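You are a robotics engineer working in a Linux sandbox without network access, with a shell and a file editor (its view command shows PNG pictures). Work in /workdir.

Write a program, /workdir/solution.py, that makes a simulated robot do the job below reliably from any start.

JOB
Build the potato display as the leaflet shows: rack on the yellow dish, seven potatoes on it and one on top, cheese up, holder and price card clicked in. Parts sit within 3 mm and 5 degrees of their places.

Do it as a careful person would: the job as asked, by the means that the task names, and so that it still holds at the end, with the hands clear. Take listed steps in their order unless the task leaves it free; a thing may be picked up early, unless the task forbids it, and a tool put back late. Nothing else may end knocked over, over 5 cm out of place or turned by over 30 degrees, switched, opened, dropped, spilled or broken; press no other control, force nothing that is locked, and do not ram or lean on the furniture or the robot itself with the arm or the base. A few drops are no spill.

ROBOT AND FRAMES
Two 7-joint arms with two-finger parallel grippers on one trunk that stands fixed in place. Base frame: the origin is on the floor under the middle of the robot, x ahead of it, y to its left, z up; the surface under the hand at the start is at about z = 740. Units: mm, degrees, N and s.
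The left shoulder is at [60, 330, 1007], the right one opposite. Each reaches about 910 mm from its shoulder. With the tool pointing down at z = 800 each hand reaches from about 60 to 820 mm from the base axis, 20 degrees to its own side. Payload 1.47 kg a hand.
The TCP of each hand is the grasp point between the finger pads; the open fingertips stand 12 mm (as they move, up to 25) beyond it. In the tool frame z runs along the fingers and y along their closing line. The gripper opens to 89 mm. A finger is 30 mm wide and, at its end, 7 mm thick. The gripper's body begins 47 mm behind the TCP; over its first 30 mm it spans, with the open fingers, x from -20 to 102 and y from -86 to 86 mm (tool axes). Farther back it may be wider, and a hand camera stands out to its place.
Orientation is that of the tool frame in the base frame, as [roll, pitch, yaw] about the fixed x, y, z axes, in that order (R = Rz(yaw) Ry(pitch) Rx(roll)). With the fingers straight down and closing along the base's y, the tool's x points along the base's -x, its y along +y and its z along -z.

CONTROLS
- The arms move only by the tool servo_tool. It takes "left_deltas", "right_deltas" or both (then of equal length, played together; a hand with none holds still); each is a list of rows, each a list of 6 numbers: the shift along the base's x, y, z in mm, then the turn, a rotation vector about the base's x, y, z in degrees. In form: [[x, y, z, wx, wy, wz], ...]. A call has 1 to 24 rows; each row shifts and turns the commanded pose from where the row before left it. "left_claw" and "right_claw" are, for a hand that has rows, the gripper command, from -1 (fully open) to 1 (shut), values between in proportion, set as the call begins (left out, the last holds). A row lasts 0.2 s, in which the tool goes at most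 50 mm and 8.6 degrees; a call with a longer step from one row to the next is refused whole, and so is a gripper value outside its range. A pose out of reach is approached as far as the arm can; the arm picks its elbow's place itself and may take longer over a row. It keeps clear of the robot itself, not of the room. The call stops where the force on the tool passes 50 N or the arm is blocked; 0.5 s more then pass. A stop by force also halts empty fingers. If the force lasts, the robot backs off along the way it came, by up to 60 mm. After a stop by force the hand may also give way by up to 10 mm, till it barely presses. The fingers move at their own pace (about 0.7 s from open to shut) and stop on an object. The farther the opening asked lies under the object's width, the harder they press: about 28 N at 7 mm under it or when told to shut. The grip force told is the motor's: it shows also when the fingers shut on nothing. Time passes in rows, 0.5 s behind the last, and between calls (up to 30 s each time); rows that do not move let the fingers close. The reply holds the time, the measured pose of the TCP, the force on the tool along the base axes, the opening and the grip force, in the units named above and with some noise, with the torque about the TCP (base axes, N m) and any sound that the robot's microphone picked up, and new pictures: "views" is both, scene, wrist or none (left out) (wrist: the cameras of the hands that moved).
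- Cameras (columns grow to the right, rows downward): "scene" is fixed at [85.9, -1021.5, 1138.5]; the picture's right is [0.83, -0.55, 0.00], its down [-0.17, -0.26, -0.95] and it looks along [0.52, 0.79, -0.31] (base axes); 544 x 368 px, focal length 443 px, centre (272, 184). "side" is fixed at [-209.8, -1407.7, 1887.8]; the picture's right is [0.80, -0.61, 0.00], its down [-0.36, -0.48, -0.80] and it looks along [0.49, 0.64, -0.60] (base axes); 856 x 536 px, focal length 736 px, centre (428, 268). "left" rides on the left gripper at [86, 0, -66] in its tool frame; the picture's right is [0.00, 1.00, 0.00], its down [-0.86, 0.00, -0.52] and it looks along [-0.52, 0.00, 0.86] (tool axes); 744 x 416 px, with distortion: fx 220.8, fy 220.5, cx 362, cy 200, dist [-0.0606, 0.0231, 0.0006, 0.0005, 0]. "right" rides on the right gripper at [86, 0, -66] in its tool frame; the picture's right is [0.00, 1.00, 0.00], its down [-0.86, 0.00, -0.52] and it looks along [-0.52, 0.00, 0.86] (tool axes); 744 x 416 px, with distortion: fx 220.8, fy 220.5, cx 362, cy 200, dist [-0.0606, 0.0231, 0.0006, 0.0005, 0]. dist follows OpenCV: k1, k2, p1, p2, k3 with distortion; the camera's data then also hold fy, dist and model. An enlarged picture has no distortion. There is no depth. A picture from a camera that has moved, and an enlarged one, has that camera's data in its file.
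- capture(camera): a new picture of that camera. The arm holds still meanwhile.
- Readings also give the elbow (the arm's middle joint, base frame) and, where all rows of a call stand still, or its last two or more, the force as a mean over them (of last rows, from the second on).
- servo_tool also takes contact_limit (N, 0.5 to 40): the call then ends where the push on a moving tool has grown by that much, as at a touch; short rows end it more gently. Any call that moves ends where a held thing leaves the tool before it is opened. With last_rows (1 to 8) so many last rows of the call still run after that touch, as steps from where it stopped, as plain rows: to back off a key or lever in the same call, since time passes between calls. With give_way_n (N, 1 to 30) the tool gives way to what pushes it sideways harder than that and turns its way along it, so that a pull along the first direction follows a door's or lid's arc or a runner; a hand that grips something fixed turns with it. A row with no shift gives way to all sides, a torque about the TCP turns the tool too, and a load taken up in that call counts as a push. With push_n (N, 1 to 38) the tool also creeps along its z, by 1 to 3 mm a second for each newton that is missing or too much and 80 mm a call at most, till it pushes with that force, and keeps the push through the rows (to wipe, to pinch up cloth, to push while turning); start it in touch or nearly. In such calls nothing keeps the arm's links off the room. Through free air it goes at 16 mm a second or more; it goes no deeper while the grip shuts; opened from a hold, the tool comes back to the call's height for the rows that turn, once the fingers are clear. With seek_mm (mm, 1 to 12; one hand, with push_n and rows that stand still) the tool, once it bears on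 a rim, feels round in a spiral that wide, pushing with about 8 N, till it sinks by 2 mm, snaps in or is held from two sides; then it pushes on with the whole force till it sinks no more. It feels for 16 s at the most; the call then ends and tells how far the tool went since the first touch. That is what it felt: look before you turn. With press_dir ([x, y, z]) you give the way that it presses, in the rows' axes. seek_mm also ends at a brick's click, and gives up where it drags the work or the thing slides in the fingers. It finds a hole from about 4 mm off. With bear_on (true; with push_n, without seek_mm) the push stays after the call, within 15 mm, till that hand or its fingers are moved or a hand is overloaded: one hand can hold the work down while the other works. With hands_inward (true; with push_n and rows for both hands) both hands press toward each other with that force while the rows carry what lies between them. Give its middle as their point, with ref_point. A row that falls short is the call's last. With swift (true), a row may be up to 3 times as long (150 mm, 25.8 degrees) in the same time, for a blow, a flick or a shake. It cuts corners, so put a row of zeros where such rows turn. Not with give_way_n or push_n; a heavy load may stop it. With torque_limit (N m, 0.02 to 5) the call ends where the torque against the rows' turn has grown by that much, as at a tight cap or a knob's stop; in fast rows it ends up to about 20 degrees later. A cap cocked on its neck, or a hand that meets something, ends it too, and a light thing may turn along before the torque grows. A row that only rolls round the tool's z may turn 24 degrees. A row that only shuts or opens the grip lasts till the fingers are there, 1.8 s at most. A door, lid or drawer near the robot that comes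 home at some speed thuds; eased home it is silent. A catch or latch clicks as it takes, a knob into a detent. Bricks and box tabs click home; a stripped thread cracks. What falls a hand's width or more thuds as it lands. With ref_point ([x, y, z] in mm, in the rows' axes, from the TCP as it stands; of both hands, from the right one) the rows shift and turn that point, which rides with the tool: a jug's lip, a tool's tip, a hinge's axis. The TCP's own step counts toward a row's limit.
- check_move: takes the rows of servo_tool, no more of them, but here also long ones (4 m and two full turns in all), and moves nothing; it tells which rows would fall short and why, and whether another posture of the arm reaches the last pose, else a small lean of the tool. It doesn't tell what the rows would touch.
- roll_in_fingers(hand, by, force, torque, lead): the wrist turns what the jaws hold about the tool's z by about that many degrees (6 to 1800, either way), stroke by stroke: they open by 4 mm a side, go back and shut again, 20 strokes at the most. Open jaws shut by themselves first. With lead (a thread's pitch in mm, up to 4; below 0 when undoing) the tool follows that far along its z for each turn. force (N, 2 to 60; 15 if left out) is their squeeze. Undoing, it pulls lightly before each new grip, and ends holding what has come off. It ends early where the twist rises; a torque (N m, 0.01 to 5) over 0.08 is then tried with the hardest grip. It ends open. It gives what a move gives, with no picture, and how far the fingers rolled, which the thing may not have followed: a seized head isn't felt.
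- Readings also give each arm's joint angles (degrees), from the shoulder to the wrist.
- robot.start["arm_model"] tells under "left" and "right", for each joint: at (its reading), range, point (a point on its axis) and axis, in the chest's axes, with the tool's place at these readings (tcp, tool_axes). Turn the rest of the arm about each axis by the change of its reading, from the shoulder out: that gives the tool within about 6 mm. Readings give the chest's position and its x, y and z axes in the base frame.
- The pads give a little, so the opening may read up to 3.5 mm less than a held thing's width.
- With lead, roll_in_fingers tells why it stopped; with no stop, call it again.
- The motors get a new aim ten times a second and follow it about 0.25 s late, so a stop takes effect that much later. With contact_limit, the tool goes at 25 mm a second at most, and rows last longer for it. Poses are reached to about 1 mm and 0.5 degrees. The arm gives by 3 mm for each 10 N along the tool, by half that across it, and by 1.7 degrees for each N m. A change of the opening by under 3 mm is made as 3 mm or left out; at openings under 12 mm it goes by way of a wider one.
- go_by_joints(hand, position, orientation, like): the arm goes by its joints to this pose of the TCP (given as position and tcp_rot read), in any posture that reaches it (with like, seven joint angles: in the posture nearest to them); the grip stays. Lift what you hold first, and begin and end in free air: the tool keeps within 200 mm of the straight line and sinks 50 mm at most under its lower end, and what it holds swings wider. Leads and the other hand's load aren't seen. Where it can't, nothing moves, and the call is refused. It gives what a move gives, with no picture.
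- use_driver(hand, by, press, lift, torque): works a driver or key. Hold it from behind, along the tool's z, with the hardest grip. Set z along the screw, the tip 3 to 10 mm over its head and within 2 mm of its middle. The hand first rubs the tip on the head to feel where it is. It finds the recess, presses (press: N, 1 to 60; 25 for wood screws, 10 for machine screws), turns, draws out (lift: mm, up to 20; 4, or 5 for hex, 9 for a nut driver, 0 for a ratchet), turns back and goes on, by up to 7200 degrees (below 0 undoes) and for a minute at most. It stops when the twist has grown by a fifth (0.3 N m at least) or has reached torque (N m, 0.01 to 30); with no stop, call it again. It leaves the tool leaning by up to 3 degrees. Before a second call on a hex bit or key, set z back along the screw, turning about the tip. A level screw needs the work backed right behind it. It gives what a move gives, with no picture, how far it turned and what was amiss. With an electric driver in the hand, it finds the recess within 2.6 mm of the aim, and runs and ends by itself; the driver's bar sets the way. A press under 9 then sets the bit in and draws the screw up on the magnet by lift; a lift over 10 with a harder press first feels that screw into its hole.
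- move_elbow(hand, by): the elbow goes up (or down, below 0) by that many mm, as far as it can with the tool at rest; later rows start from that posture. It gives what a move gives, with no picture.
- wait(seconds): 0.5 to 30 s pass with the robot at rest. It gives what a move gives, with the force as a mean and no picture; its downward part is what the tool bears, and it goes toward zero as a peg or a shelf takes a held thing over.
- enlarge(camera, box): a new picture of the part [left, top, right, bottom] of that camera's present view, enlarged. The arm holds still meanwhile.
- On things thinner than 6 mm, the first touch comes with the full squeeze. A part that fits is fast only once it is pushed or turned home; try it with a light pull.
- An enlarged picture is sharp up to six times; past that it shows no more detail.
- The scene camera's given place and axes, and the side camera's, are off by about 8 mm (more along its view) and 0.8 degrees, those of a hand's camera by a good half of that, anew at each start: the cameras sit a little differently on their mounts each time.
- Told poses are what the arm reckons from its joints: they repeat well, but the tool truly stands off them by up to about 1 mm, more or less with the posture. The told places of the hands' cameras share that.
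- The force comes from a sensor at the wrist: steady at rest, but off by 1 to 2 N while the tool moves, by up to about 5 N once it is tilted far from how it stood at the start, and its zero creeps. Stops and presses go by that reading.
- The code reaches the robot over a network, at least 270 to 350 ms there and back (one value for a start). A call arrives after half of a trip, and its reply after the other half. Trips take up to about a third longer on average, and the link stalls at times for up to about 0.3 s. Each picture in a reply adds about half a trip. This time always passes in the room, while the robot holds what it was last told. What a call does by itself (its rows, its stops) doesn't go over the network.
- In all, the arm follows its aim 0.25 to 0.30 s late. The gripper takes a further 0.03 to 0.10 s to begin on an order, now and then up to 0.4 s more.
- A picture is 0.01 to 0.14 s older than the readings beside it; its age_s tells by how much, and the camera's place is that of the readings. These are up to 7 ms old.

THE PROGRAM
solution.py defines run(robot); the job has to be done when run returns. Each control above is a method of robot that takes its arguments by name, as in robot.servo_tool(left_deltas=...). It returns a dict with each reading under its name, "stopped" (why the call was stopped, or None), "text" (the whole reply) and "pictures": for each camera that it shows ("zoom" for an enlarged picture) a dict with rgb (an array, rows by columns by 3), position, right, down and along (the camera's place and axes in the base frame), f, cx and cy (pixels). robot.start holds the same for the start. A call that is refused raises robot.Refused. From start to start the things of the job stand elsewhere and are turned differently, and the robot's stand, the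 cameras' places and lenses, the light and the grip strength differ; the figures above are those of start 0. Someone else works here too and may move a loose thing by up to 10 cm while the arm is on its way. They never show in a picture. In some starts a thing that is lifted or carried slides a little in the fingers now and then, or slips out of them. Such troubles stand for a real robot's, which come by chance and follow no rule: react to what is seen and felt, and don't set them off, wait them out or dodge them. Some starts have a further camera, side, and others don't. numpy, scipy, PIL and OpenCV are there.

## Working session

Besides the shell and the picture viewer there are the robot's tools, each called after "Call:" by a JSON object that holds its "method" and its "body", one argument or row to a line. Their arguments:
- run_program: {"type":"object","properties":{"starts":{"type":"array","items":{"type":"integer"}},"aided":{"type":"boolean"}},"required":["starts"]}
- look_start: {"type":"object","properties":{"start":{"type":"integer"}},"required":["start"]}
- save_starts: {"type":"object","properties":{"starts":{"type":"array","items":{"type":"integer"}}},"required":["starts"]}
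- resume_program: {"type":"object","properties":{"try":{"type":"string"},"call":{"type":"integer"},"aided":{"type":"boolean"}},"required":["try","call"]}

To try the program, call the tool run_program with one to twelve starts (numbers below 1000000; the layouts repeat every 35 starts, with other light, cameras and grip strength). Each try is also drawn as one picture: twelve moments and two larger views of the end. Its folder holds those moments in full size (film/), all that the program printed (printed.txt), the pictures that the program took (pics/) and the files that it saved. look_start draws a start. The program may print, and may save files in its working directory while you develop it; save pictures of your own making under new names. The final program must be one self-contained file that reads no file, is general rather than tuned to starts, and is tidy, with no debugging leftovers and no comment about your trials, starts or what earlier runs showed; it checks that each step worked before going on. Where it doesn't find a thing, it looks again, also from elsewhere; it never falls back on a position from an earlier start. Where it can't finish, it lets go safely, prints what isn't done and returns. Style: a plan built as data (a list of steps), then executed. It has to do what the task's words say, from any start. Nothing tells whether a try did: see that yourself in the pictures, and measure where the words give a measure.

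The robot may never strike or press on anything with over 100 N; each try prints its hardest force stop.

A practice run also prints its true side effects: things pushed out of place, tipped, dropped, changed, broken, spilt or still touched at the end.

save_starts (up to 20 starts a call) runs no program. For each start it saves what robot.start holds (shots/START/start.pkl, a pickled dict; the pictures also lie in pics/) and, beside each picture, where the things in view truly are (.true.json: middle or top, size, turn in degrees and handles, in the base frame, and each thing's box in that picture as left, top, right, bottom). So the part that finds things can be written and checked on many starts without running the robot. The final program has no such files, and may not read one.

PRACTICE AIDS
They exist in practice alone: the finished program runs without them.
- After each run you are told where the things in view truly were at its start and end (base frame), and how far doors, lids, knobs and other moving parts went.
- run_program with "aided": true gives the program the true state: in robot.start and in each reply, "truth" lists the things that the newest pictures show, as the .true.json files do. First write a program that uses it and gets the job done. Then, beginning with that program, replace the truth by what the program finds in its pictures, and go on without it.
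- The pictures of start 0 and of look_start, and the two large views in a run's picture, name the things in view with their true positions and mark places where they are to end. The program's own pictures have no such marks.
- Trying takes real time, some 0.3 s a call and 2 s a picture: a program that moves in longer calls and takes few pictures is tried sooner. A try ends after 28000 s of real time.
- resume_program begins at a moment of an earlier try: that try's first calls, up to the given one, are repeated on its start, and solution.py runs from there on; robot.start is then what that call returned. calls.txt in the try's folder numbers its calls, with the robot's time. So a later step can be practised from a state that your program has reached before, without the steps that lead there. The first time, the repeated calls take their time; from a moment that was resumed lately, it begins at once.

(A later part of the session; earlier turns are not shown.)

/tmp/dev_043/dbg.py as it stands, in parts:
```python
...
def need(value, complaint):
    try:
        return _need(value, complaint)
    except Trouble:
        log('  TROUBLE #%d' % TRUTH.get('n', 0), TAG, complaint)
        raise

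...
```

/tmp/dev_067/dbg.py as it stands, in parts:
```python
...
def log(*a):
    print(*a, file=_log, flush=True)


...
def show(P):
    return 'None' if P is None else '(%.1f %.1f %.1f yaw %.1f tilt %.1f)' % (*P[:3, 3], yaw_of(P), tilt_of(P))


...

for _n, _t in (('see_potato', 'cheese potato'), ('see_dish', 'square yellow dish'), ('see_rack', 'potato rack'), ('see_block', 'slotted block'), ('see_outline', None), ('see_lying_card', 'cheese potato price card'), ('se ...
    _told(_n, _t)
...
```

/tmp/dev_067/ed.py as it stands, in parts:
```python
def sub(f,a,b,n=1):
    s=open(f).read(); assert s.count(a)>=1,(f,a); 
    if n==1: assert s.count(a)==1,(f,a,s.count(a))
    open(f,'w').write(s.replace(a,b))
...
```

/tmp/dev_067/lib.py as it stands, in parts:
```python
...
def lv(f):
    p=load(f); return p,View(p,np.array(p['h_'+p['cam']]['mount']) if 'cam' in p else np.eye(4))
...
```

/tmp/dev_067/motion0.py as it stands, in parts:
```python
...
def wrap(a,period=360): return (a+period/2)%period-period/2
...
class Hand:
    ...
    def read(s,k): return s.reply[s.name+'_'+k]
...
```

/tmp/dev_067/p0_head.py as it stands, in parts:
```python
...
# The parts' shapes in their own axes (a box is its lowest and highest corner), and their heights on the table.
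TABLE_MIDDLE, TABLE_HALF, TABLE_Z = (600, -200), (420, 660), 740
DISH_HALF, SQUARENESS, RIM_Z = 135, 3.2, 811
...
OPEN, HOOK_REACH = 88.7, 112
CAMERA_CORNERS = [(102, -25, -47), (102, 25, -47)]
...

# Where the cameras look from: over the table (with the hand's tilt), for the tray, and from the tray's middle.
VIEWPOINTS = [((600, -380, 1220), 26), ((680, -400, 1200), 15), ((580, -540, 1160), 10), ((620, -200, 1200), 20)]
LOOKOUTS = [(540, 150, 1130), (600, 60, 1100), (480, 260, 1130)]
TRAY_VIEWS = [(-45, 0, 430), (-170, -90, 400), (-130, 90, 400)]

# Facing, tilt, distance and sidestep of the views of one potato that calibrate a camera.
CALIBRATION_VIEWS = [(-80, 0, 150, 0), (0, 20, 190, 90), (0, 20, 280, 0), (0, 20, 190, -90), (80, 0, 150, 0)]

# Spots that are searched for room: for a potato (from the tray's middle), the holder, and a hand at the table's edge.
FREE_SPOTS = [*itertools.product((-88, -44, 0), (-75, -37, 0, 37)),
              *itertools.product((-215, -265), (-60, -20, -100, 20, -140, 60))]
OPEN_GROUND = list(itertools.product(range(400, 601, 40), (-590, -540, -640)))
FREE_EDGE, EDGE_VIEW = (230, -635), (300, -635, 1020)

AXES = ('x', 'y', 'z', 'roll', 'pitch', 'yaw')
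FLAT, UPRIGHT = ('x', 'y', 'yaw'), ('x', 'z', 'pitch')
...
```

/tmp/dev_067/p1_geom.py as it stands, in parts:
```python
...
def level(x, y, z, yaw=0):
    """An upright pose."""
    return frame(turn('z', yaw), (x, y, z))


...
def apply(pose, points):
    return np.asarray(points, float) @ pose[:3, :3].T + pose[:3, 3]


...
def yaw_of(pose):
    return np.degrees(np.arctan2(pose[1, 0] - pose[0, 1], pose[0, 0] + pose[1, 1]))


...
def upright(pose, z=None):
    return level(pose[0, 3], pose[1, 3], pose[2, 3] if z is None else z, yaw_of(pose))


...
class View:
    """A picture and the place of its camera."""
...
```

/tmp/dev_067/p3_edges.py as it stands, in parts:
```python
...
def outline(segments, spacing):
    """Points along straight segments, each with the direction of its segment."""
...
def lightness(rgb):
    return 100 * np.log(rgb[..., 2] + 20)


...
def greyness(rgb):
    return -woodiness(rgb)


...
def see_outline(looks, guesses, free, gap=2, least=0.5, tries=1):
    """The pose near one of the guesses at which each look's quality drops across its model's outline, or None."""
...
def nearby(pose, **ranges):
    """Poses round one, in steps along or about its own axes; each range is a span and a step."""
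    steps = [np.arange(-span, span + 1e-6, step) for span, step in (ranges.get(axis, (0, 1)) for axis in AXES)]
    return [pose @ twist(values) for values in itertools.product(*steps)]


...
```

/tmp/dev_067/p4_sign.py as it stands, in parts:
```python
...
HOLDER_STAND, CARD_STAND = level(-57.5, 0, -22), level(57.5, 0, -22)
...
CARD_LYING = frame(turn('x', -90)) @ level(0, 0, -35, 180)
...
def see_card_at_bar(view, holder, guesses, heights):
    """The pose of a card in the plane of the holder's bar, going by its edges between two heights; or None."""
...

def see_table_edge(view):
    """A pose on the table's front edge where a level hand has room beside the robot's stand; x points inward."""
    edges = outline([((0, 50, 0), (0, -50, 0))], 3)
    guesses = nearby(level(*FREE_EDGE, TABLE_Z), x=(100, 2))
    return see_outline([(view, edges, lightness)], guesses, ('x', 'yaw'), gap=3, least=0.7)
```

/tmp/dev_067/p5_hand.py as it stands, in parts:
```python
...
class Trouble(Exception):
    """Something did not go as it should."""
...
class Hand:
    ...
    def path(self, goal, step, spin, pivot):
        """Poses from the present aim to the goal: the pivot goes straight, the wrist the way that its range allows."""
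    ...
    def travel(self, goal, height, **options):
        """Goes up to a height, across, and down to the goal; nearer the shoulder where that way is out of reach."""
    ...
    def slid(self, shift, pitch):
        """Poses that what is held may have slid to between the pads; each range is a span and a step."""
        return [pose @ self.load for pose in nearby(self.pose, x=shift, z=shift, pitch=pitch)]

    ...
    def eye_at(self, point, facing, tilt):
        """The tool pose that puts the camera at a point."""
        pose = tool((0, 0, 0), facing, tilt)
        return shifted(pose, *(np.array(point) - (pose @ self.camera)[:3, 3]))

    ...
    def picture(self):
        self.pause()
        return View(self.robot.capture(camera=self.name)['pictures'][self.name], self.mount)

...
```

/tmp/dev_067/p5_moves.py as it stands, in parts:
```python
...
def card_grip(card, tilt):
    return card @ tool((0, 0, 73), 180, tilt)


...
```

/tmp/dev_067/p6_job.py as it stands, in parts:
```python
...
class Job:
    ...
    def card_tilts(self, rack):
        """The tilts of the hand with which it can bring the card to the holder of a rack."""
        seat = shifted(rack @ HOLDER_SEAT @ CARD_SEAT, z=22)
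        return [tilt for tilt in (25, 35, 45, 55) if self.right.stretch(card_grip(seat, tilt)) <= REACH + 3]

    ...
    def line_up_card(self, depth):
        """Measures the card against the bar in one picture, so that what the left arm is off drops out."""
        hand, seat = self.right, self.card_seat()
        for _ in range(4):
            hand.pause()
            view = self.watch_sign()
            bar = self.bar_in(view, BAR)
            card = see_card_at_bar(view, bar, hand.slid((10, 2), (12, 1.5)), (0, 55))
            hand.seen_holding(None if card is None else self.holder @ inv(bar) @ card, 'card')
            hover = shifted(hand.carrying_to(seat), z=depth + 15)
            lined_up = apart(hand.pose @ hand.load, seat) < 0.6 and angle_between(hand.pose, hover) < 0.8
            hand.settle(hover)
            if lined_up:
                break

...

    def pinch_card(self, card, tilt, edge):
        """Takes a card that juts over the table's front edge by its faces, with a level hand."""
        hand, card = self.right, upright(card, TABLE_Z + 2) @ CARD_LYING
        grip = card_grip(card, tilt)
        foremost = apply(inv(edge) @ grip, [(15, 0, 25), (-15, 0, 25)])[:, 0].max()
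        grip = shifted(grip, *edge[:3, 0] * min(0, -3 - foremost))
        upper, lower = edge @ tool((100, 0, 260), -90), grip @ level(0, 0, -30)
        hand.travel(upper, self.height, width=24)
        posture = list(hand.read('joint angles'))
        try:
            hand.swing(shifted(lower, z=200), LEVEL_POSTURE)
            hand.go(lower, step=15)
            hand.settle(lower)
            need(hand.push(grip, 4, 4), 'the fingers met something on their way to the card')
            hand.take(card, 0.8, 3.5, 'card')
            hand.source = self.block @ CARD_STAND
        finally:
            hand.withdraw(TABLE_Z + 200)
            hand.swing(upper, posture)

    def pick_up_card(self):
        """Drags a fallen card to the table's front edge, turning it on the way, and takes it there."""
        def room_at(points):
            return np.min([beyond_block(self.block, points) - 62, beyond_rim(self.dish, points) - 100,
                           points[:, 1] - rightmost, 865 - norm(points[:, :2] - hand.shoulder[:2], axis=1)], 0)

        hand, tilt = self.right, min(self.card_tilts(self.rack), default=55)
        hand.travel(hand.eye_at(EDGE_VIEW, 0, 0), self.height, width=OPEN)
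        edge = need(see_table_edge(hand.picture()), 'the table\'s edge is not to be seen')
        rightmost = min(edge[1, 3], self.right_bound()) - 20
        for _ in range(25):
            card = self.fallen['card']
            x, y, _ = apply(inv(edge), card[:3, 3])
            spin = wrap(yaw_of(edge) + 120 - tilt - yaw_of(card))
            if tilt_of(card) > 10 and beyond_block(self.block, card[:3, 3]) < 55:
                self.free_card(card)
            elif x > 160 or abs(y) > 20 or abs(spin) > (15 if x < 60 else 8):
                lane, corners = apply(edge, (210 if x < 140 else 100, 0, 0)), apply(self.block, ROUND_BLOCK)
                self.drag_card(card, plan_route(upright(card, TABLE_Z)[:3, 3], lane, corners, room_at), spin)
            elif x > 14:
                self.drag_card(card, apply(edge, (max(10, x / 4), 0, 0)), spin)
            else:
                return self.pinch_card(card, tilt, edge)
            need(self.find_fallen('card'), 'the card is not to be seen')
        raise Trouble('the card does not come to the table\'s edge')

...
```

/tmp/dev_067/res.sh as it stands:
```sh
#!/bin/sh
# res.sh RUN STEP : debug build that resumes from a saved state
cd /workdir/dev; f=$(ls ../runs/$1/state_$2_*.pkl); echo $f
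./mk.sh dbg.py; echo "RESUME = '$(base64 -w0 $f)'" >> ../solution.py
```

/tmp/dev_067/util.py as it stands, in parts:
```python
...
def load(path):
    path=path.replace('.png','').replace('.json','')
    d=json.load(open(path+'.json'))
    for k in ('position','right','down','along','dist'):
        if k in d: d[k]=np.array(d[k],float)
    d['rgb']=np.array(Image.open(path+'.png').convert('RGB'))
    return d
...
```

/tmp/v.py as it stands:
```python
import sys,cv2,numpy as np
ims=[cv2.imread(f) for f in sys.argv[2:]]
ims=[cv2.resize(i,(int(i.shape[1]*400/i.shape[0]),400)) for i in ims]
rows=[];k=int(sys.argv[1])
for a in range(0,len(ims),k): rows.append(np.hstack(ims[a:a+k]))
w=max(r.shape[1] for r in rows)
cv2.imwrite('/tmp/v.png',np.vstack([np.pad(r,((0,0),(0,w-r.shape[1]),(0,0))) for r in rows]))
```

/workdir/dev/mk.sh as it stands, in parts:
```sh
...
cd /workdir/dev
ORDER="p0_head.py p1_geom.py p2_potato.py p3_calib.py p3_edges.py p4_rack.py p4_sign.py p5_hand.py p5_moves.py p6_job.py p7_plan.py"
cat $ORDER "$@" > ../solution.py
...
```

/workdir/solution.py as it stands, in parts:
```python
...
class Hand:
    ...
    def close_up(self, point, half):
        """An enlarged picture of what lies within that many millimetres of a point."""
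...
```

```bash
cd /workdir/dev; cat ed.py; cat > /tmp/e1.py <<'E'
from ed import sub, between
sub('p0_head.py', """# Spots that are searched for room: for a potato (from the tray's middle), the holder, and a hand at the table's edge.
""", """# Spots that are searched for room: for a potato (from the tray's middle) and for the holder.
""")
sub('p0_head.py', """FREE_EDGE, EDGE_VIEW = (230, -635), (300, -635, 1020)
""", """
# The right side of the robot's stand, and where a level hand is most at ease beside it (both as y).
STAND_SIDE, BESIDE_STAND = -465, -635
""")
sub('p0_head.py', """# Where the cameras look from: over the table (with the hand's tilt), for the tray, and from the tray's middle.
""", """# Where the cameras look from: over the table (with the hand's tilt), for the tray, from the tray's middle, and for the
# table's corner.
""")
sub('p0_head.py', """TRAY_VIEWS = [(-45, 0, 430), (-170, -90, 400), (-130, 90, 400)]
""", """TRAY_VIEWS = [(-45, 0, 430), (-170, -90, 400), (-130, 90, 400)]
CORNER_VIEWS = [(330, -635, 1020), (360, -720, 1070), (350, -570, 1090)]
""")
s=open('p4_sign.py').read(); k=s.index('def see_table_edge')
open('p4_sign.py','w').write(s[:k]+'''def see_table_corner(view):
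    """The pose of the table's front right corner, or None; x points inward and y along the front edge."""
    edges = outline([((0, 100, 0), (0, 0, 0)), ((0, 0, 0), (80, 0, 0))], 3)
    guesses = nearby(level(230, -720, TABLE_Z), x=(100, 4), y=(180, 4))
    return see_outline([(view, edges, lightness)], guesses, FLAT, gap=3, least=0.7, tries=4)
''')
sub('p6_job.py', """            card = see_card_at_bar(view, bar, hand.slid((10, 2), (12, 1.5)), (0, 55))
""", """            card = see_card_at_bar(view, bar, hand.slid((10, 2), (12, 1.5)), (0, 55))
            if card is None:
                card = see_card_at_bar(view, bar, hand.slid((26, 2), (15, 3)), (0, 71))
""")
sub('p6_job.py', """    def pinch_card(self, card, tilt, edge):
        \"\"\"Takes a card that juts over the table's front edge by its faces, with a level hand.\"\"\"
        hand, card = self.right, upright(card, TABLE_Z + 2) @ CARD_LYING
""", """    def find_table_edge(self):
        \"\"\"A pose on the table's front edge, between the robot's stand and the table's end; x points inward.\"\"\"
        for eye in CORNER_VIEWS:
            self.right.travel(self.right.eye_at(eye, 0, 0), self.height, width=OPEN)
            corner = see_table_corner(self.right.picture())
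            if corner is not None:
                return corner @ level(0, max(52, BESIDE_STAND - corner[1, 3]), 0)
        raise Trouble('the table\\'s corner is not to be seen')

    def pinch_card(self, card, tilt, edge):
        \"\"\"Takes a card that juts over the table's front edge by its faces, with a level hand.\"\"\"
        hand, card = self.right, upright(card, TABLE_Z + 2) @ CARD_LYING
""")
sub('p6_job.py', """        hand, tilt = self.right, min(self.card_tilts(self.rack), default=55)
        hand.travel(hand.eye_at(EDGE_VIEW, 0, 0), self.height, width=OPEN)
        edge = need(see_table_edge(hand.picture()), 'the table\\'s edge is not to be seen')
""", """        hand, tilt, edge = self.right, min(self.card_tilts(self.rack), default=55), self.find_table_edge()
""")
sub('p6_job.py', """            spin = wrap(yaw_of(edge) + 120 - tilt - yaw_of(card))
""", """            spin = wrap(yaw_of(edge) + 135 - tilt - yaw_of(card))
            cramped = apply(card_grip(upright(card) @ CARD_LYING, tilt), CAMERA_CORNERS)[:, 1].max() > STAND_SIDE - 12
""")
sub('p6_job.py', "elif x > 160 or abs(y) > 20 or abs(spin)", "elif x > 160 or abs(y) > 20 or cramped or abs(spin)")
E
./py /tmp/e1.py; sed -i 's/see_table_edge/see_table_corner/g' dbg.py; grep -n "FREE_EDGE\|EDGE_VIEW" *.py; cat > /tmp/s5.py <<'E'
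from lib import *
F=[]
for f in sorted(glob.glob('../runs/*/log.txt')):
    for l in open(f):
        if 'see_table_edge' in l: F.append(os.path.dirname(f)+'/'+l.split()[0])
for f in F:
    if not os.path.exists(f+'.json'): print('gone',f); continue
    p,v=lv(f+'.json') if False else lv(f); t=time.time(); print(f,show(see_table_corner(v)),'%.1fs'%(time.time()-t))
for n in (782,808,834,860,885):
    p=json.load(open(f'../runs/067_start313/pics/{n}_right.json')); p['rgb']=np.array(Image.open(f'../runs/067_start313/pics/{n}_right.png').convert('RGB'))
    print(n,show(see_table_corner(View(p))))
E
./py /tmp/s5.py
```

```text
def sub(f,a,b,n=1):
    s=open(f).read(); assert s.count(a)>=1,(f,a); 
    if n==1: assert s.count(a)==1,(f,a,s.count(a))
    open(f,'w').write(s.replace(a,b))
def between(f,a,b,new):
    s=open(f).read(); i=s.index(a); j=s.index(b,i+1) if b else len(s); open(f,'w').write(s[:i]+new+s[j:])
../runs/033_start70/007_setcard_rw (198.8 -698.0 740.0 yaw 0.0 tilt 0.0) 0.2s
../runs/038_start53/006_x_rw (198.9 -797.9 740.0 yaw 0.2 tilt 0.0) 0.1s
../runs/038_start53/064_x_rw None 0.2s
../runs/038_start53/142_x_rw None 0.2s
../runs/038_start53/220_x_rw (199.1 -797.7 740.0 yaw -0.1 tilt 0.0) 0.1s
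../runs/039_start53/006_x_rw (198.6 -797.3 740.0 yaw -0.5 tilt 0.0) 0.1s
../runs/039_start53/019_x_rw (198.8 -797.4 740.0 yaw -0.3 tilt 0.0) 0.1s
../runs/039_start53/027_x_rw (198.4 -797.8 740.0 yaw -0.2 tilt 0.0) 0.1s
../runs/039_start53/030_x_rw (198.9 -797.3 740.0 yaw -0.4 tilt 0.0) 0.1s
../runs/040_start53/006_x_rw (198.9 -797.8 740.0 yaw -0.1 tilt 0.0) 0.1s
../runs/041_start53/006_x_rw (198.7 -797.7 740.0 yaw -0.2 tilt 0.0) 0.1s
../runs/041_start53/019_x_rw (199.4 -797.8 740.0 yaw 0.0 tilt 0.0) 0.1s
../runs/041_start53/032_x_rw None 0.2s
../runs/041_start53/046_x_rw (198.8 -797.0 740.0 yaw -1.1 tilt 0.0) 0.1s
../runs/041_start53/058_x_rw (199.0 -797.5 740.0 yaw -0.3 tilt 0.0) 0.1s
../runs/042_start70/006_x_rw (198.0 -697.7 740.0 yaw -0.5 tilt 0.0) 0.1s
../runs/042_start70/024_x_rw (198.7 -698.1 740.0 yaw 0.3 tilt 0.0) 0.1s
../runs/042_start70/044_x_rw (198.2 -697.7 740.0 yaw -0.2 tilt 0.0) 0.1s
../runs/042_start70/061_x_rw (198.1 -697.9 740.0 yaw -0.5 tilt 0.0) 0.1s
../runs/042_start70/079_x_rw (198.6 -698.0 740.0 yaw 0.1 tilt 0.0) 0.1s
782 (199.6 -646.0 740.0 yaw -0.0 tilt 0.0)
808 (199.6 -646.2 740.0 yaw -0.0 tilt 0.0)
834 (199.6 -646.6 740.0 yaw 0.5 tilt 0.0)
860 (199.2 -646.0 740.0 yaw -0.1 tilt 0.0)
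885 (199.4 -646.1 740.0 yaw -0.3 tilt 0.0)
```

```bash
cd /workdir/runs; python3 /tmp/v.py 2 038_start53/006_x_rw.png 038_start53/064_x_rw.png 038_start53/142_x_rw.png 041_start53/032_x_rw.png; python3 -c "
from PIL import Image; i=Image.open('/tmp/v.png'); i.resize((i.width*2//3,i.height*2//3)).save('/tmp/v.png')"
```

```text
(no output)
```

View /tmp/v.png

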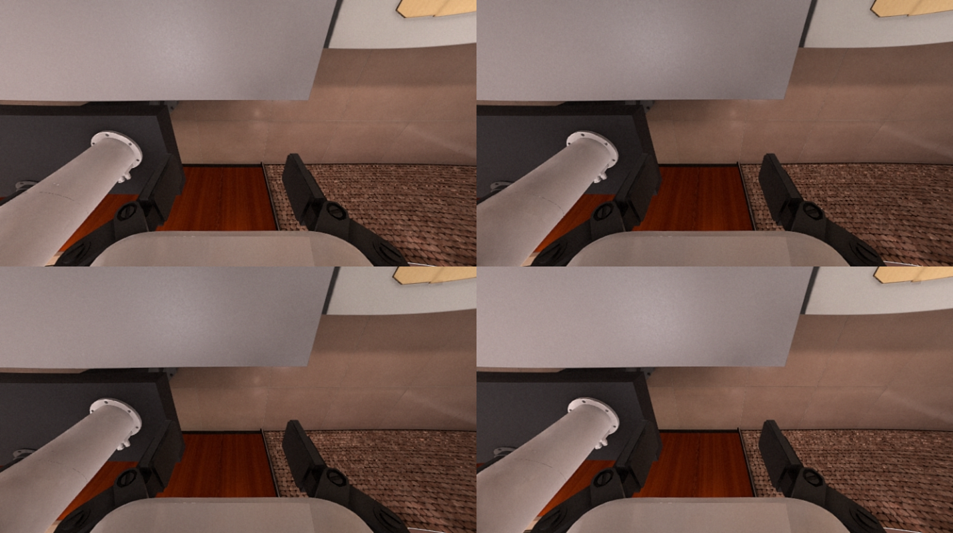

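```bash
cd /workdir/dev; cat > /tmp/s6.py <<'E'
from lib import *
F=[]
for f in sorted(glob.glob('../runs/*/log.txt')):
    for l in open(f):
        if 'see_table_edge' in l: F.append(os.path.dirname(f)+'/'+l.split()[0])
V=[lv(f)[1] for f in F]
for n in (782,808,834,860,885):
    p=json.load(open(f'../runs/067_start313/pics/{n}_right.json')); p['rgb']=np.array(Image.open(f'../runs/067_start313/pics/{n}_right.png').convert('RGB')); V.append(View(p))
import lib
_fo=fit_outline
def spy(*a):
    r=_fo(*a); S.append((r[0][0,3].round(),r[0][1,3].round(),round(r[1],2))); return r
lib.fit_outline=spy
G=nearby(level(230,-720,TABLE_Z),x=(100,4),y=(180,4))
for name,q in (('light',lightness),('grey+light',lambda rgb:lightness(rgb)+greyness(rgb))):
  for a,b,gap in ((100,80,3),(100,80,5),(140,70,5),(90,70,6)):
    edges=outline([((0,a,0),(0,0,0)),((0,0,0),(b,0,0))],3); out=[]
    for v in V:
        S=[]; r=see_outline([(v,edges,q)],G,FLAT,gap=gap,least=0.7,tries=1); out.append(S[-1][2] if r is not None else S[-1])
    print(name,a,b,gap,'min share',min(o for o in out if not isinstance(o,tuple)),'fails',[tuple(map(float,o)) for o in out if isinstance(o,tuple)])
E
./py /tmp/s6.py
```

```text
light 100 80 3 min share 0.72 fails [(199.0, -797.0, 0.65), (199.0, -798.0, 0.6), (199.0, -798.0, 0.7), (199.0, -798.0, 0.68)]
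light 100 80 5 min share 0.72 fails [(199.0, -797.0, 0.65), (199.0, -798.0, 0.58), (199.0, -798.0, 0.68)]
light 140 70 5 min share 0.73 fails [(199.0, -798.0, 0.56), (199.0, -798.0, 0.64), (199.0, -798.0, 0.7), (199.0, -798.0, 0.7), (199.0, -798.0, 0.64)]
light 90 70 6 min share 0.72 fails [(199.0, -797.0, 0.68), (199.0, -797.0, 0.62), (199.0, -798.0, 0.64)]
grey+light 100 80 3 min share 0.73 fails []
grey+light 100 80 5 min share 0.78 fails []
grey+light 140 70 5 min share 0.71 fails [(199.0, -798.0, 0.7)]
grey+light 90 70 6 min share 0.77 fails []
```

```bash
cd /workdir/dev; cat > /tmp/e2.py <<'E'
from ed import sub, between
sub('p4_sign.py', """    guesses = nearby(level(230, -720, TABLE_Z), x=(100, 4), y=(180, 4))
    return see_outline([(view, edges, lightness)], guesses, FLAT, gap=3, least=0.7, tries=4)""",
"""    guesses = nearby(level(*TABLE_CORNER, TABLE_Z), x=(100, 4), y=(180, 4))
    return see_outline([(view, edges, lightness)], guesses, FLAT, gap=4, least=0.62, tries=3)""")
sub('p0_head.py', "TABLE_MIDDLE, TABLE_HALF, TABLE_Z = (600, -200), (420, 660), 740", "TABLE_MIDDLE, TABLE_HALF, TABLE_CORNER, TABLE_Z = (600, -200), (420, 660), (230, -720), 740")
sub('p6_job.py', "see_table_corner(self.right.picture())", "see_table_corner(self.right.close_up((*TABLE_CORNER, TABLE_Z), 260))")
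E
./py /tmp/e2.py; ./res.sh 068_start313 22; cat >> ../solution.py <<'E'
_r0 = _restored
def _restored(self, robot):
    _r0(self, robot)
    for h in (self.left, self.right):
        h.reply = robot.start; h.aim = h.pose
    h = self.right; h.load = np.array(LOAD); h.load_width = 2.0; h.source = self.block @ CARD_STAND; self.begun.add('card')
E
python3 - <<'E' >> ../solution.py
import json
print('LOAD =',json.load(open('/workdir/runs/068_start313/132_lineupcard_lz.json'))['h_right']['load'])
E
tail -2 ../solution.py | cut -c1-200
```

```text
../runs/068_start313/state_22_call711.pkl
2476 ../solution.py
    h = self.right; h.load = np.array(LOAD); h.load_width = 2.0; h.source = self.block @ CARD_STAND; self.begun.add('card')
LOAD = [[-0.8171416063265705, -0.0023195010583585054, 0.5764323161697931, -42.64977415042054], [0.00017966235385402307, 0.9999908308615708, 0.004278541132711928, -1.1368683772161603e-13], [-0.57643695
```

Call:
{"method": "resume_program", "body": {
  "try": "runs/067_start313",
  "call": 690,
  "aided": true
}}

```text
start 313: the program ran to its end; ended at 1488 s after 247 calls; force stops 0; side effects: none; picture: runs/069_start313/film.png
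truly, at the start (base frame, mm): square yellow dish middle [613.0, -114.0, 776.0], turned -89.0 degrees; potato rack middle [513.0, -429.0, 765.0], turned -120.0 degrees; cheese potato middle [485.0, 103.0, 764.0], turned -172.0 degrees; cheese potato middle [478.0, 188.0, 764.0], turned -179.0 degrees; cheese potato middle [469.0, 271.0, 764.0], turned 6.0 degrees; cheese potato middle [583.0, 111.0, 764.0], turned -175.0 degrees; cheese potato middle [574.0, 194.0, 764.0], turned 1.0 degrees; cheese potato middle [568.0, 283.0, 764.0], turned -170.0 degrees; cheese potato middle [679.0, 117.0, 764.0], turned 9.0 degrees; cheese potato middle [673.0, 206.0, 764.0], turned -177.0 degrees; card holder middle [762.0, -358.0, 811.0], turned -70.0 degrees; cheese potato price card middle [802.0, -466.0, 781.0], turned -70.0 degrees; uncapped kale pouch middle [557.0, 450.0, 806.0], turned -87.0 degrees; dark baking tray middle [575.0, 195.0, 746.0], turned -85.0 degrees; uncapped kale pouch middle [627.0, 450.0, 806.0], turned -92.0 degrees; uncapped kale pouch middle [697.0, 450.0, 806.0], turned -89.0 degrees
truly, at the end (base frame, mm): square yellow dish middle [613.0, -114.0, 776.0], turned -89.0 degrees; potato rack middle [613.0, -114.0, 820.0], turned -89.0 degrees; cheese potato middle [681.0, -160.0, 835.0], turned -89.0 degrees; cheese potato middle [681.0, -64.0, 835.0], turned -89.0 degrees; cheese potato middle [612.0, -114.0, 835.0], turned -89.0 degrees; cheese potato middle [613.0, -190.0, 835.0], turned -89.0 degrees; cheese potato middle [610.0, -37.0, 835.0], turned -89.0 degrees; cheese potato middle [541.0, -66.0, 835.0], turned -89.0 degrees; cheese potato middle [541.0, -163.0, 835.0], turned -89.0 degrees; cheese potato middle [611.0, -112.0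, 874.0], turned -90.0 degrees; card holder middle [721.0, -111.0, 881.0], turned -89.0 degrees; cheese potato price card middle [720.0, -108.0, 969.0], turned 91.0 degrees; uncapped kale pouch middle [557.0, 450.0, 806.0], turned -87.0 degrees; uncapped carrot pouch middle [557.0, 570.0, 806.0], turned -93.0 degrees; uncapped kale pouch middle [627.0, 450.0, 806.0], turned -92.0 degrees; uncapped carrot pouch middle [627.0, 570.0, 806.0], turned -88.0 degrees
truly, parts that move: pizza box inner wall turns from 90 (shut) to 0 (open) degrees: 0 at the start, 0 to 0 on the way, 0 at the end; pizza box wall top turns from 90 (shut) to 0 (open) degrees: -0 at the start, -0 to -0 on the way, -0 at the end; pizza box front wall turns from 90 (shut) to 0 (open) degrees: -0 at the start, -0 to -0 on the way, -0 at the end; pizza box right front ear turns from 90 (shut) to 0 (open) degrees: -0 at the start, -0 to -0 on the way, -0 at the end; pizza box left front ear turns from 90 (shut) to 0 (open) degrees: -0 at the start, -0 to -0 on the way, -0 at the end; pizza box right side turns from 90 (shut) to 0 (open) degrees: 0 at the start, 0 to 0 on the way, 0 at the end
price card clicked in: the holder is not where it was
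The potato display is built.
```

```bash
cd /workdir/runs/069_start313; cut -c1-210 log.txt; ls *.png | tr '\n' ' '
```

```text
ACT price card clicked in #0 0s R [6, 46, 3, 47, 33, 84, -86] [305, -303, 1174]
    001_lineupcard_lz see_outline None 0.40 
  TROUBLE #4 ['x', 'setcard', 'clickin', 'lineupcard'] the holder is not where it was
    ! #15 recover 1046s r [694.8, -482.5, 841.8] [0.8, -0.9, 0.5] 2.0 [-22, 56, -6, 56, 37, 84, -122] stopped in row 9 (right hand): the force on the tool changed by as much as was asked; the commanded pose now
  TROUBLE #15 ['x', 'recover'] something is in the way
    ! #17 recover 1050s r [668.4, -493.0, 956.3] [0.2, -0.3, 0.4] 0.0 [-24, 46, -6, 56, 35, 94, -118] stopped in row 7 (right hand): the held thing left the tool; the commanded pose is now the measured one
  TROUBLE #17 ['x', 'recover'] the right hand was stopped
    002_cardsits_lz see_outline (718.6 -110.8 815.5 yaw -89.5 tilt 1.1) 0.76 
    002_cardsits_lz see_outline None 0.10 
ACT price card clicked in #19 1050s R [-24, 46, -6, 56, 35, 94, -118] [283, -436, 1173]
    003_findblock_rz see_block (696.4 -433.5 768.0 yaw -93.7 tilt 0.0) 0.77 T(697 -433 754 yaw -94 tilt 0)
    003_findblock_rz see_outline None 0.37 
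    003_findblock_rz see_outline None 0.64 
    005_findfallen_rz see_lying_card (686.8 -331.5 770.6 yaw 47.7 tilt 0.6) 1.00 T(688 -331 769 yaw 48 tilt 90)
    006_setcard_rz see_outline (197.0 -649.1 740.0 yaw -0.1 tilt 0.0) 1.00 
    006_setcard_rz see_table_corner (197.0 -649.1 740.0 yaw -0.1 tilt 0.0) 1.00 
    DRAG to [ 607. -331.] spin 52
    007_findfallen_rz see_lying_card (651.4 -320.6 757.7 yaw 75.0 tilt 27.2) 1.00 T(653 -320 757 yaw 75 tilt 117)
    008_findblock_rz see_block (719.2 -437.0 768.0 yaw -93.6 tilt 0.0) 0.92 T(720 -437 754 yaw -94 tilt 0)
    009_findfallen_rz see_lying_card (652.7 -320.5 741.9 yaw 76.3 tilt 0.2) 1.00 T(654 -320 741 yaw 76 tilt 90)
    DRAG to [ 613. -390.] spin 24
    010_findfallen_rz see_lying_card (620.4 -373.8 741.8 yaw 98.8 tilt 0.3) 1.00 T(622 -374 741 yaw 99 tilt 90)
    DRAG to [ 297. -597.] spin 1
    011_findfallen_rz see_lying_card (545.7 -421.3 741.9 yaw 99.4 tilt 0.8) 1.00 T(547 -421 741 yaw 99 tilt 90)
    DRAG to [ 297. -597.] spin 1
    012_findfallen_rz see_lying_card (468.9 -474.7 742.0 yaw 101.0 tilt 0.8) 1.00 T(471 -474 741 yaw 101 tilt 90)
    DRAG to [ 297. -597.] spin -1
    013_findfallen_rz see_lying_card (394.0 -523.4 741.9 yaw 100.8 tilt 0.8) 1.00 T(395 -523 741 yaw 101 tilt 90)
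    DRAG to [ 297. -597.] spin -1
    014_findfallen_rz see_lying_card (326.0 -577.9 741.8 yaw 102.6 tilt 0.7) 1.00 T(327 -578 741 yaw 103 tilt 90)
    DRAG to [ 229. -597.] spin -3
    015_findfallen_rz see_lying_card (238.4 -594.6 742.1 yaw 99.6 tilt 0.8) 1.00 T(239 -595 741 yaw 100 tilt 90)
    DRAG to [ 207. -597.] spin 0
    016_findfallen_rz see_lying_card (213.1 -598.9 742.1 yaw 100.7 tilt 0.6) 1.00 T(214 -599 741 yaw 101 tilt 90)
    DRAG to [ 207. -597.] spin -1
    017_findfallen_rz see_lying_card (210.7 -601.0 742.3 yaw 99.6 tilt 0.6) 1.00 T(212 -601 741 yaw 100 tilt 90)
    joints #152 1333s right [-102, 30, -2, 112, 38, 122, 112] [143.6, -628.5, 941.7] None
    joints #164 1356s right [-108, -38, 48, 132, 28, 76, 16] [297.4, -597.5, 1000.4] None
    018_lineupcard_lz see_outline (718.6 -110.5 815.8 yaw -89.5 tilt 1.3) 0.80 
    018_lineupcard_lz see_outline (717.4 -108.4 959.0 yaw -89.6 tilt 2.4) 0.90 
    in hand card [1.2, -0.0, -5.0, -0.0, 3.8, -0.0]
    019_lineupcard_lz see_outline (718.6 -110.6 815.5 yaw -89.5 tilt 1.3) 0.80 
    019_lineupcard_lz see_outline (718.8 -106.3 960.2 yaw -89.9 tilt 0.9) 0.97 
    in hand card [-0.1, -0.0, -0.6, 0.0, 0.0, -0.0]
    020_lineupcard_lz see_outline (718.6 -110.6 815.6 yaw -89.5 tilt 1.3) 0.80 
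    020_lineupcard_lz see_outline (718.7 -107.8 962.1 yaw -89.4 tilt 1.4) 0.99 
    in hand card [0.2, -0.1, -0.1, 0.0, -0.0, -0.0]
    021_lineupcard_lz see_outline (718.6 -110.4 815.6 yaw -89.5 tilt 1.3) 0.80 
    021_lineupcard_lz see_outline (718.4 -106.4 962.2 yaw -89.4 tilt 1.5) 0.96 
    in hand card [-0.4, -0.1, 0.0, 0.0, 0.1, 0.0]
    ! #207 clickin 1417s r [718.5, -103.1, 1030.2] [0.9, -0.8, 1.0] 2.0 [-13, 52, 50, 50, -9, 79, -70] stopped in row 18 (right hand): the force on the tool changed by as much as was asked; the commanded pose n
    022_lineupcard_lz see_outline (718.6 -110.2 815.8 yaw -89.5 tilt 1.6) 0.78 
    022_lineupcard_lz see_outline (718.5 -106.3 955.4 yaw -89.9 tilt 1.6) 0.88 
    in hand card [0.7, -0.0, -0.0, -0.0, 0.1, -0.0]
    ! #218 clickin 1433s r [718.9, -103.9, 1018.4] [1.2, -1.5, 6.7] 2.0 [-12, 52, 50, 51, -9, 78, -71] heard: snap
    023_cardsits_lz see_outline (718.6 -111.1 815.4 yaw -89.5 tilt 1.9) 0.92 
    023_cardsits_lz see_outline (718.5 -107.0 933.7 yaw -89.5 tilt 2.0) 0.74 
    OFF cardsits [-0.2, 0.0, -0.6, -0.0, -0.1, -0.0] True
DONE price card clicked in #223 1440s
    024_findblock_rz see_block (719.0 -437.3 768.0 yaw -93.6 tilt 0.0) 0.91 T(720 -437 754 yaw -94 tilt 0)
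ACT block back in its place #228 1452s R [-66, -21, 48, 129, 37, 41, -39] [65, -248, 1293]
    025_findblock_rz see_block (782.3 -419.9 768.0 yaw -70.3 tilt 0.0) 0.97 T(783 -419 754 yaw -70 tilt 0)
DONE block back in its place #237 1472s
DONE dish back in its place #237 1472s
ACT hands clear #237 1472s R [-103, 13, 93, 116, -10, 35, -7] [97, -404, 1293]
    joints #247 1488s right [-15, -25, 0, 126, 3, 70, -16] [440.1, -420.8, 1080.4] None
DONE hands clear #247 1488s
real 220 s
001_lineupcard_lz.png 002_cardsits_lz.png 003_findblock_rz.png 004_findfallen_rw.png 005_findfallen_rz.png 006_setcard_rz.png 007_findfallen_rz.png 008_findblock_rz.png 009_findfallen_rz.png 010_findfallen_rz.png 011_findfallen_rz.png 012_findfallen_rz.png 013_findfallen_rz.png 014_findfallen_rz.png 015_findfallen_rz.png 016_findfallen_rz.png 017_findfallen_rz.png 018_lineupcard_lz.png 019_lineupcard_lz.png 020_lineupcard_lz.png 021_lineupcard_lz.png 022_lineupcard_lz.png 023_cardsits_lz.png 024_findblock_rz.png 025_findblock_rz.png film.png 
```

View /workdir/runs/069_start313/film.png

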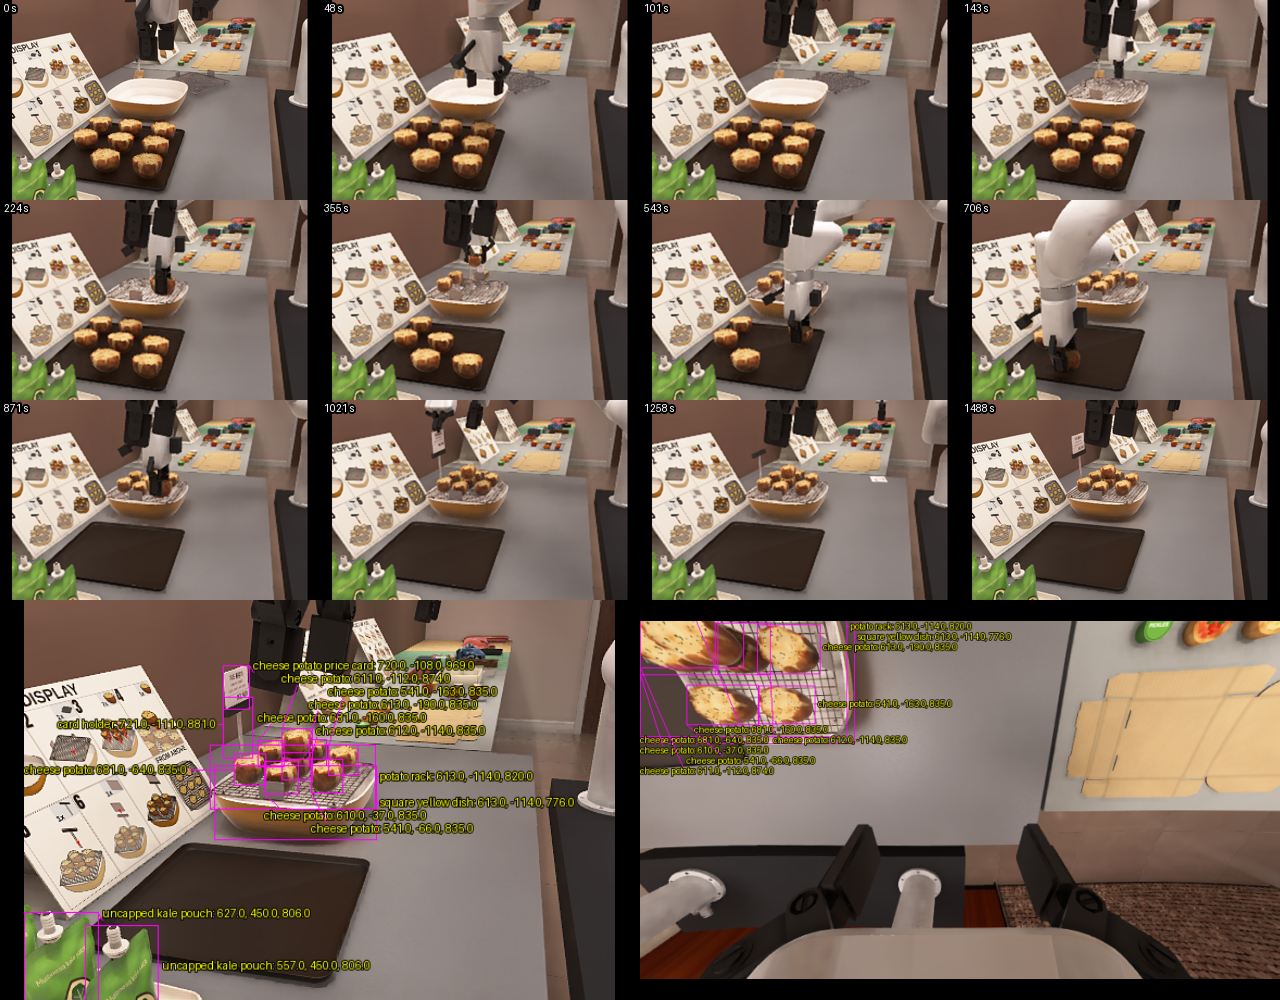

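```bash
cd /workdir/runs; python3 /tmp/v.py 2 069_start313/001_lineupcard_lz.png 069_start313/023_cardsits_lz.png 069_start313/009_findfallen_rz.png 068_start313/135_cardsits_lz.png; python3 -c "
from PIL import Image; i=Image.open('/tmp/v.png'); i.resize((i.width*3//4,i.height*3//4)).save('/tmp/v.png')"
cat > /tmp/s7.py <<'E'
import glob,re,json,os
import numpy as np
R=[]
for f in sorted(glob.glob('/workdir/runs/0[4-9]*/log.txt')):
    L=open(f).read().split('\n'); run=f.split('/')[3]
    off=[eval(m[1]) for l in L if (m:=re.match(r'\s+OFF holdersits (\[.*\]) True',l))]
    first=[float(m[1]) for l in L if (m:=re.search(r'lineupcard_lz see_outline \(\S+ \S+ 81\S+ yaw \S+ tilt (\S+)\)',l))]
    last=[(l.split()[0],float(m[1])) for l in L if (m:=re.search(r'cardsits_lz see_outline \(\S+ \S+ 81\S+ yaw \S+ tilt (\S+)\)',l))]
    if not(off and first and last): continue
    tr=None
    for j in sorted(glob.glob(os.path.dirname(f)+'/*.json'))[::-1][:6]:
        T={t['name']:t for t in (json.load(open(j)).get('truth') or [])}
        if 'potato rack' in T and 'cheese potato price card' in T and T['cheese potato price card']['centre'][2]>960:
            r,c=T['potato rack'],T['cheese potato price card']; a=np.radians(r['yaw']); a=(a+np.pi)%np.pi-np.pi
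            d=np.array(c['centre'][:2])-r['centre'][:2]; tr=(round(d@(np.cos(a),np.sin(a)),1),round(d@(-np.sin(a),np.cos(a))-107.5,1),c['tilt']); break
    R.append((run,off[-1][0],off[-1][1],first[0],last[-1][1],tr))
A=np.array([r[1:5] for r in R]); print(len(R)); 
for k,n in enumerate(('off x','off y','tilt first','tilt last')): print(n,np.percentile(A[:,k],(0,5,25,50,75,95,100)).round(1))
for r in R:
    if abs(r[1])>1.6 or abs(r[2])>2.2 or r[4]>0.9 or (r[5] and np.hypot(*r[5][:2])>2.6): print(r)
E
python3 /tmp/s7.py
```

```text
126
off x [-1.6 -1.  -0.5 -0.2  0.   0.5  1.1]
off y [-1.  -0.3  0.4  1.   1.4  1.9  2.3]
tilt first [0.  0.  0.1 0.2 0.4 0.7 1.1]
tilt last [0.  0.  0.2 0.3 0.5 1.3 2.6]
('043_start178', -0.4, 0.2, 0.2, 1.4, (np.float64(-0.9), np.float64(0.5), 0))
('043_start180', -0.7, 0.6, 0.7, 1.6, (np.float64(-1.5), np.float64(2.0), 1))
('043_start181', -0.4, 0.7, 0.3, 1.3, (np.float64(0.8), np.float64(1.3), 0))
('044_start187', 0.2, 1.6, 0.3, 1.1, (np.float64(-0.8), np.float64(1.7), 0))
('044_start194', -1.0, 1.3, 0.5, 1.0, (np.float64(-0.8), np.float64(1.5), 1))
('049_start222', 0.4, 1.1, 0.1, 0.1, (np.float64(1.3), np.float64(2.4), 0))
('049_start228', -0.1, 1.5, 0.1, 0.2, (np.float64(0.2), np.float64(2.7), 1))
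('051_start24', -0.1, 1.8, 0.1, 0.4, (np.float64(10.7), np.float64(2.0), 4))
('053_start58', 0.3, 1.3, 0.2, 1.0, (np.float64(-0.8), np.float64(1.5), 0))
('053_start62', -0.6, 1.7, 0.3, 1.3, (np.float64(1.0), np.float64(0.4), 0))
('053_start63', -0.4, 1.4, 0.4, 0.3, (np.float64(-2.4), np.float64(2.0), 1))
('055_start127', -1.4, 0.5, 1.1, 2.6, (np.float64(-3.7), np.float64(0.5), 1))
('055_start128', -0.2, 1.8, 0.2, 1.2, (np.float64(-2.9), np.float64(2.5), 1))
('055_start151', -0.8, 0.8, 0.9, 2.2, (np.float64(-2.5), np.float64(2.1), 1))
('059_start271', -0.1, 1.4, 0.4, 2.2, (np.float64(-7.4), np.float64(0.4), 2))
('060_start285', -0.1, 2.3, 0.1, 0.2, (np.float64(-0.5), np.float64(1.0), 0))
('060_start291', -0.3, 1.8, 0.1, 0.0, (np.float64(1.6), np.float64(2.8), 1))
('064_start20', -0.7, 1.1, 0.3, 0.1, (np.float64(-0.8), np.float64(2.5), 0))
```

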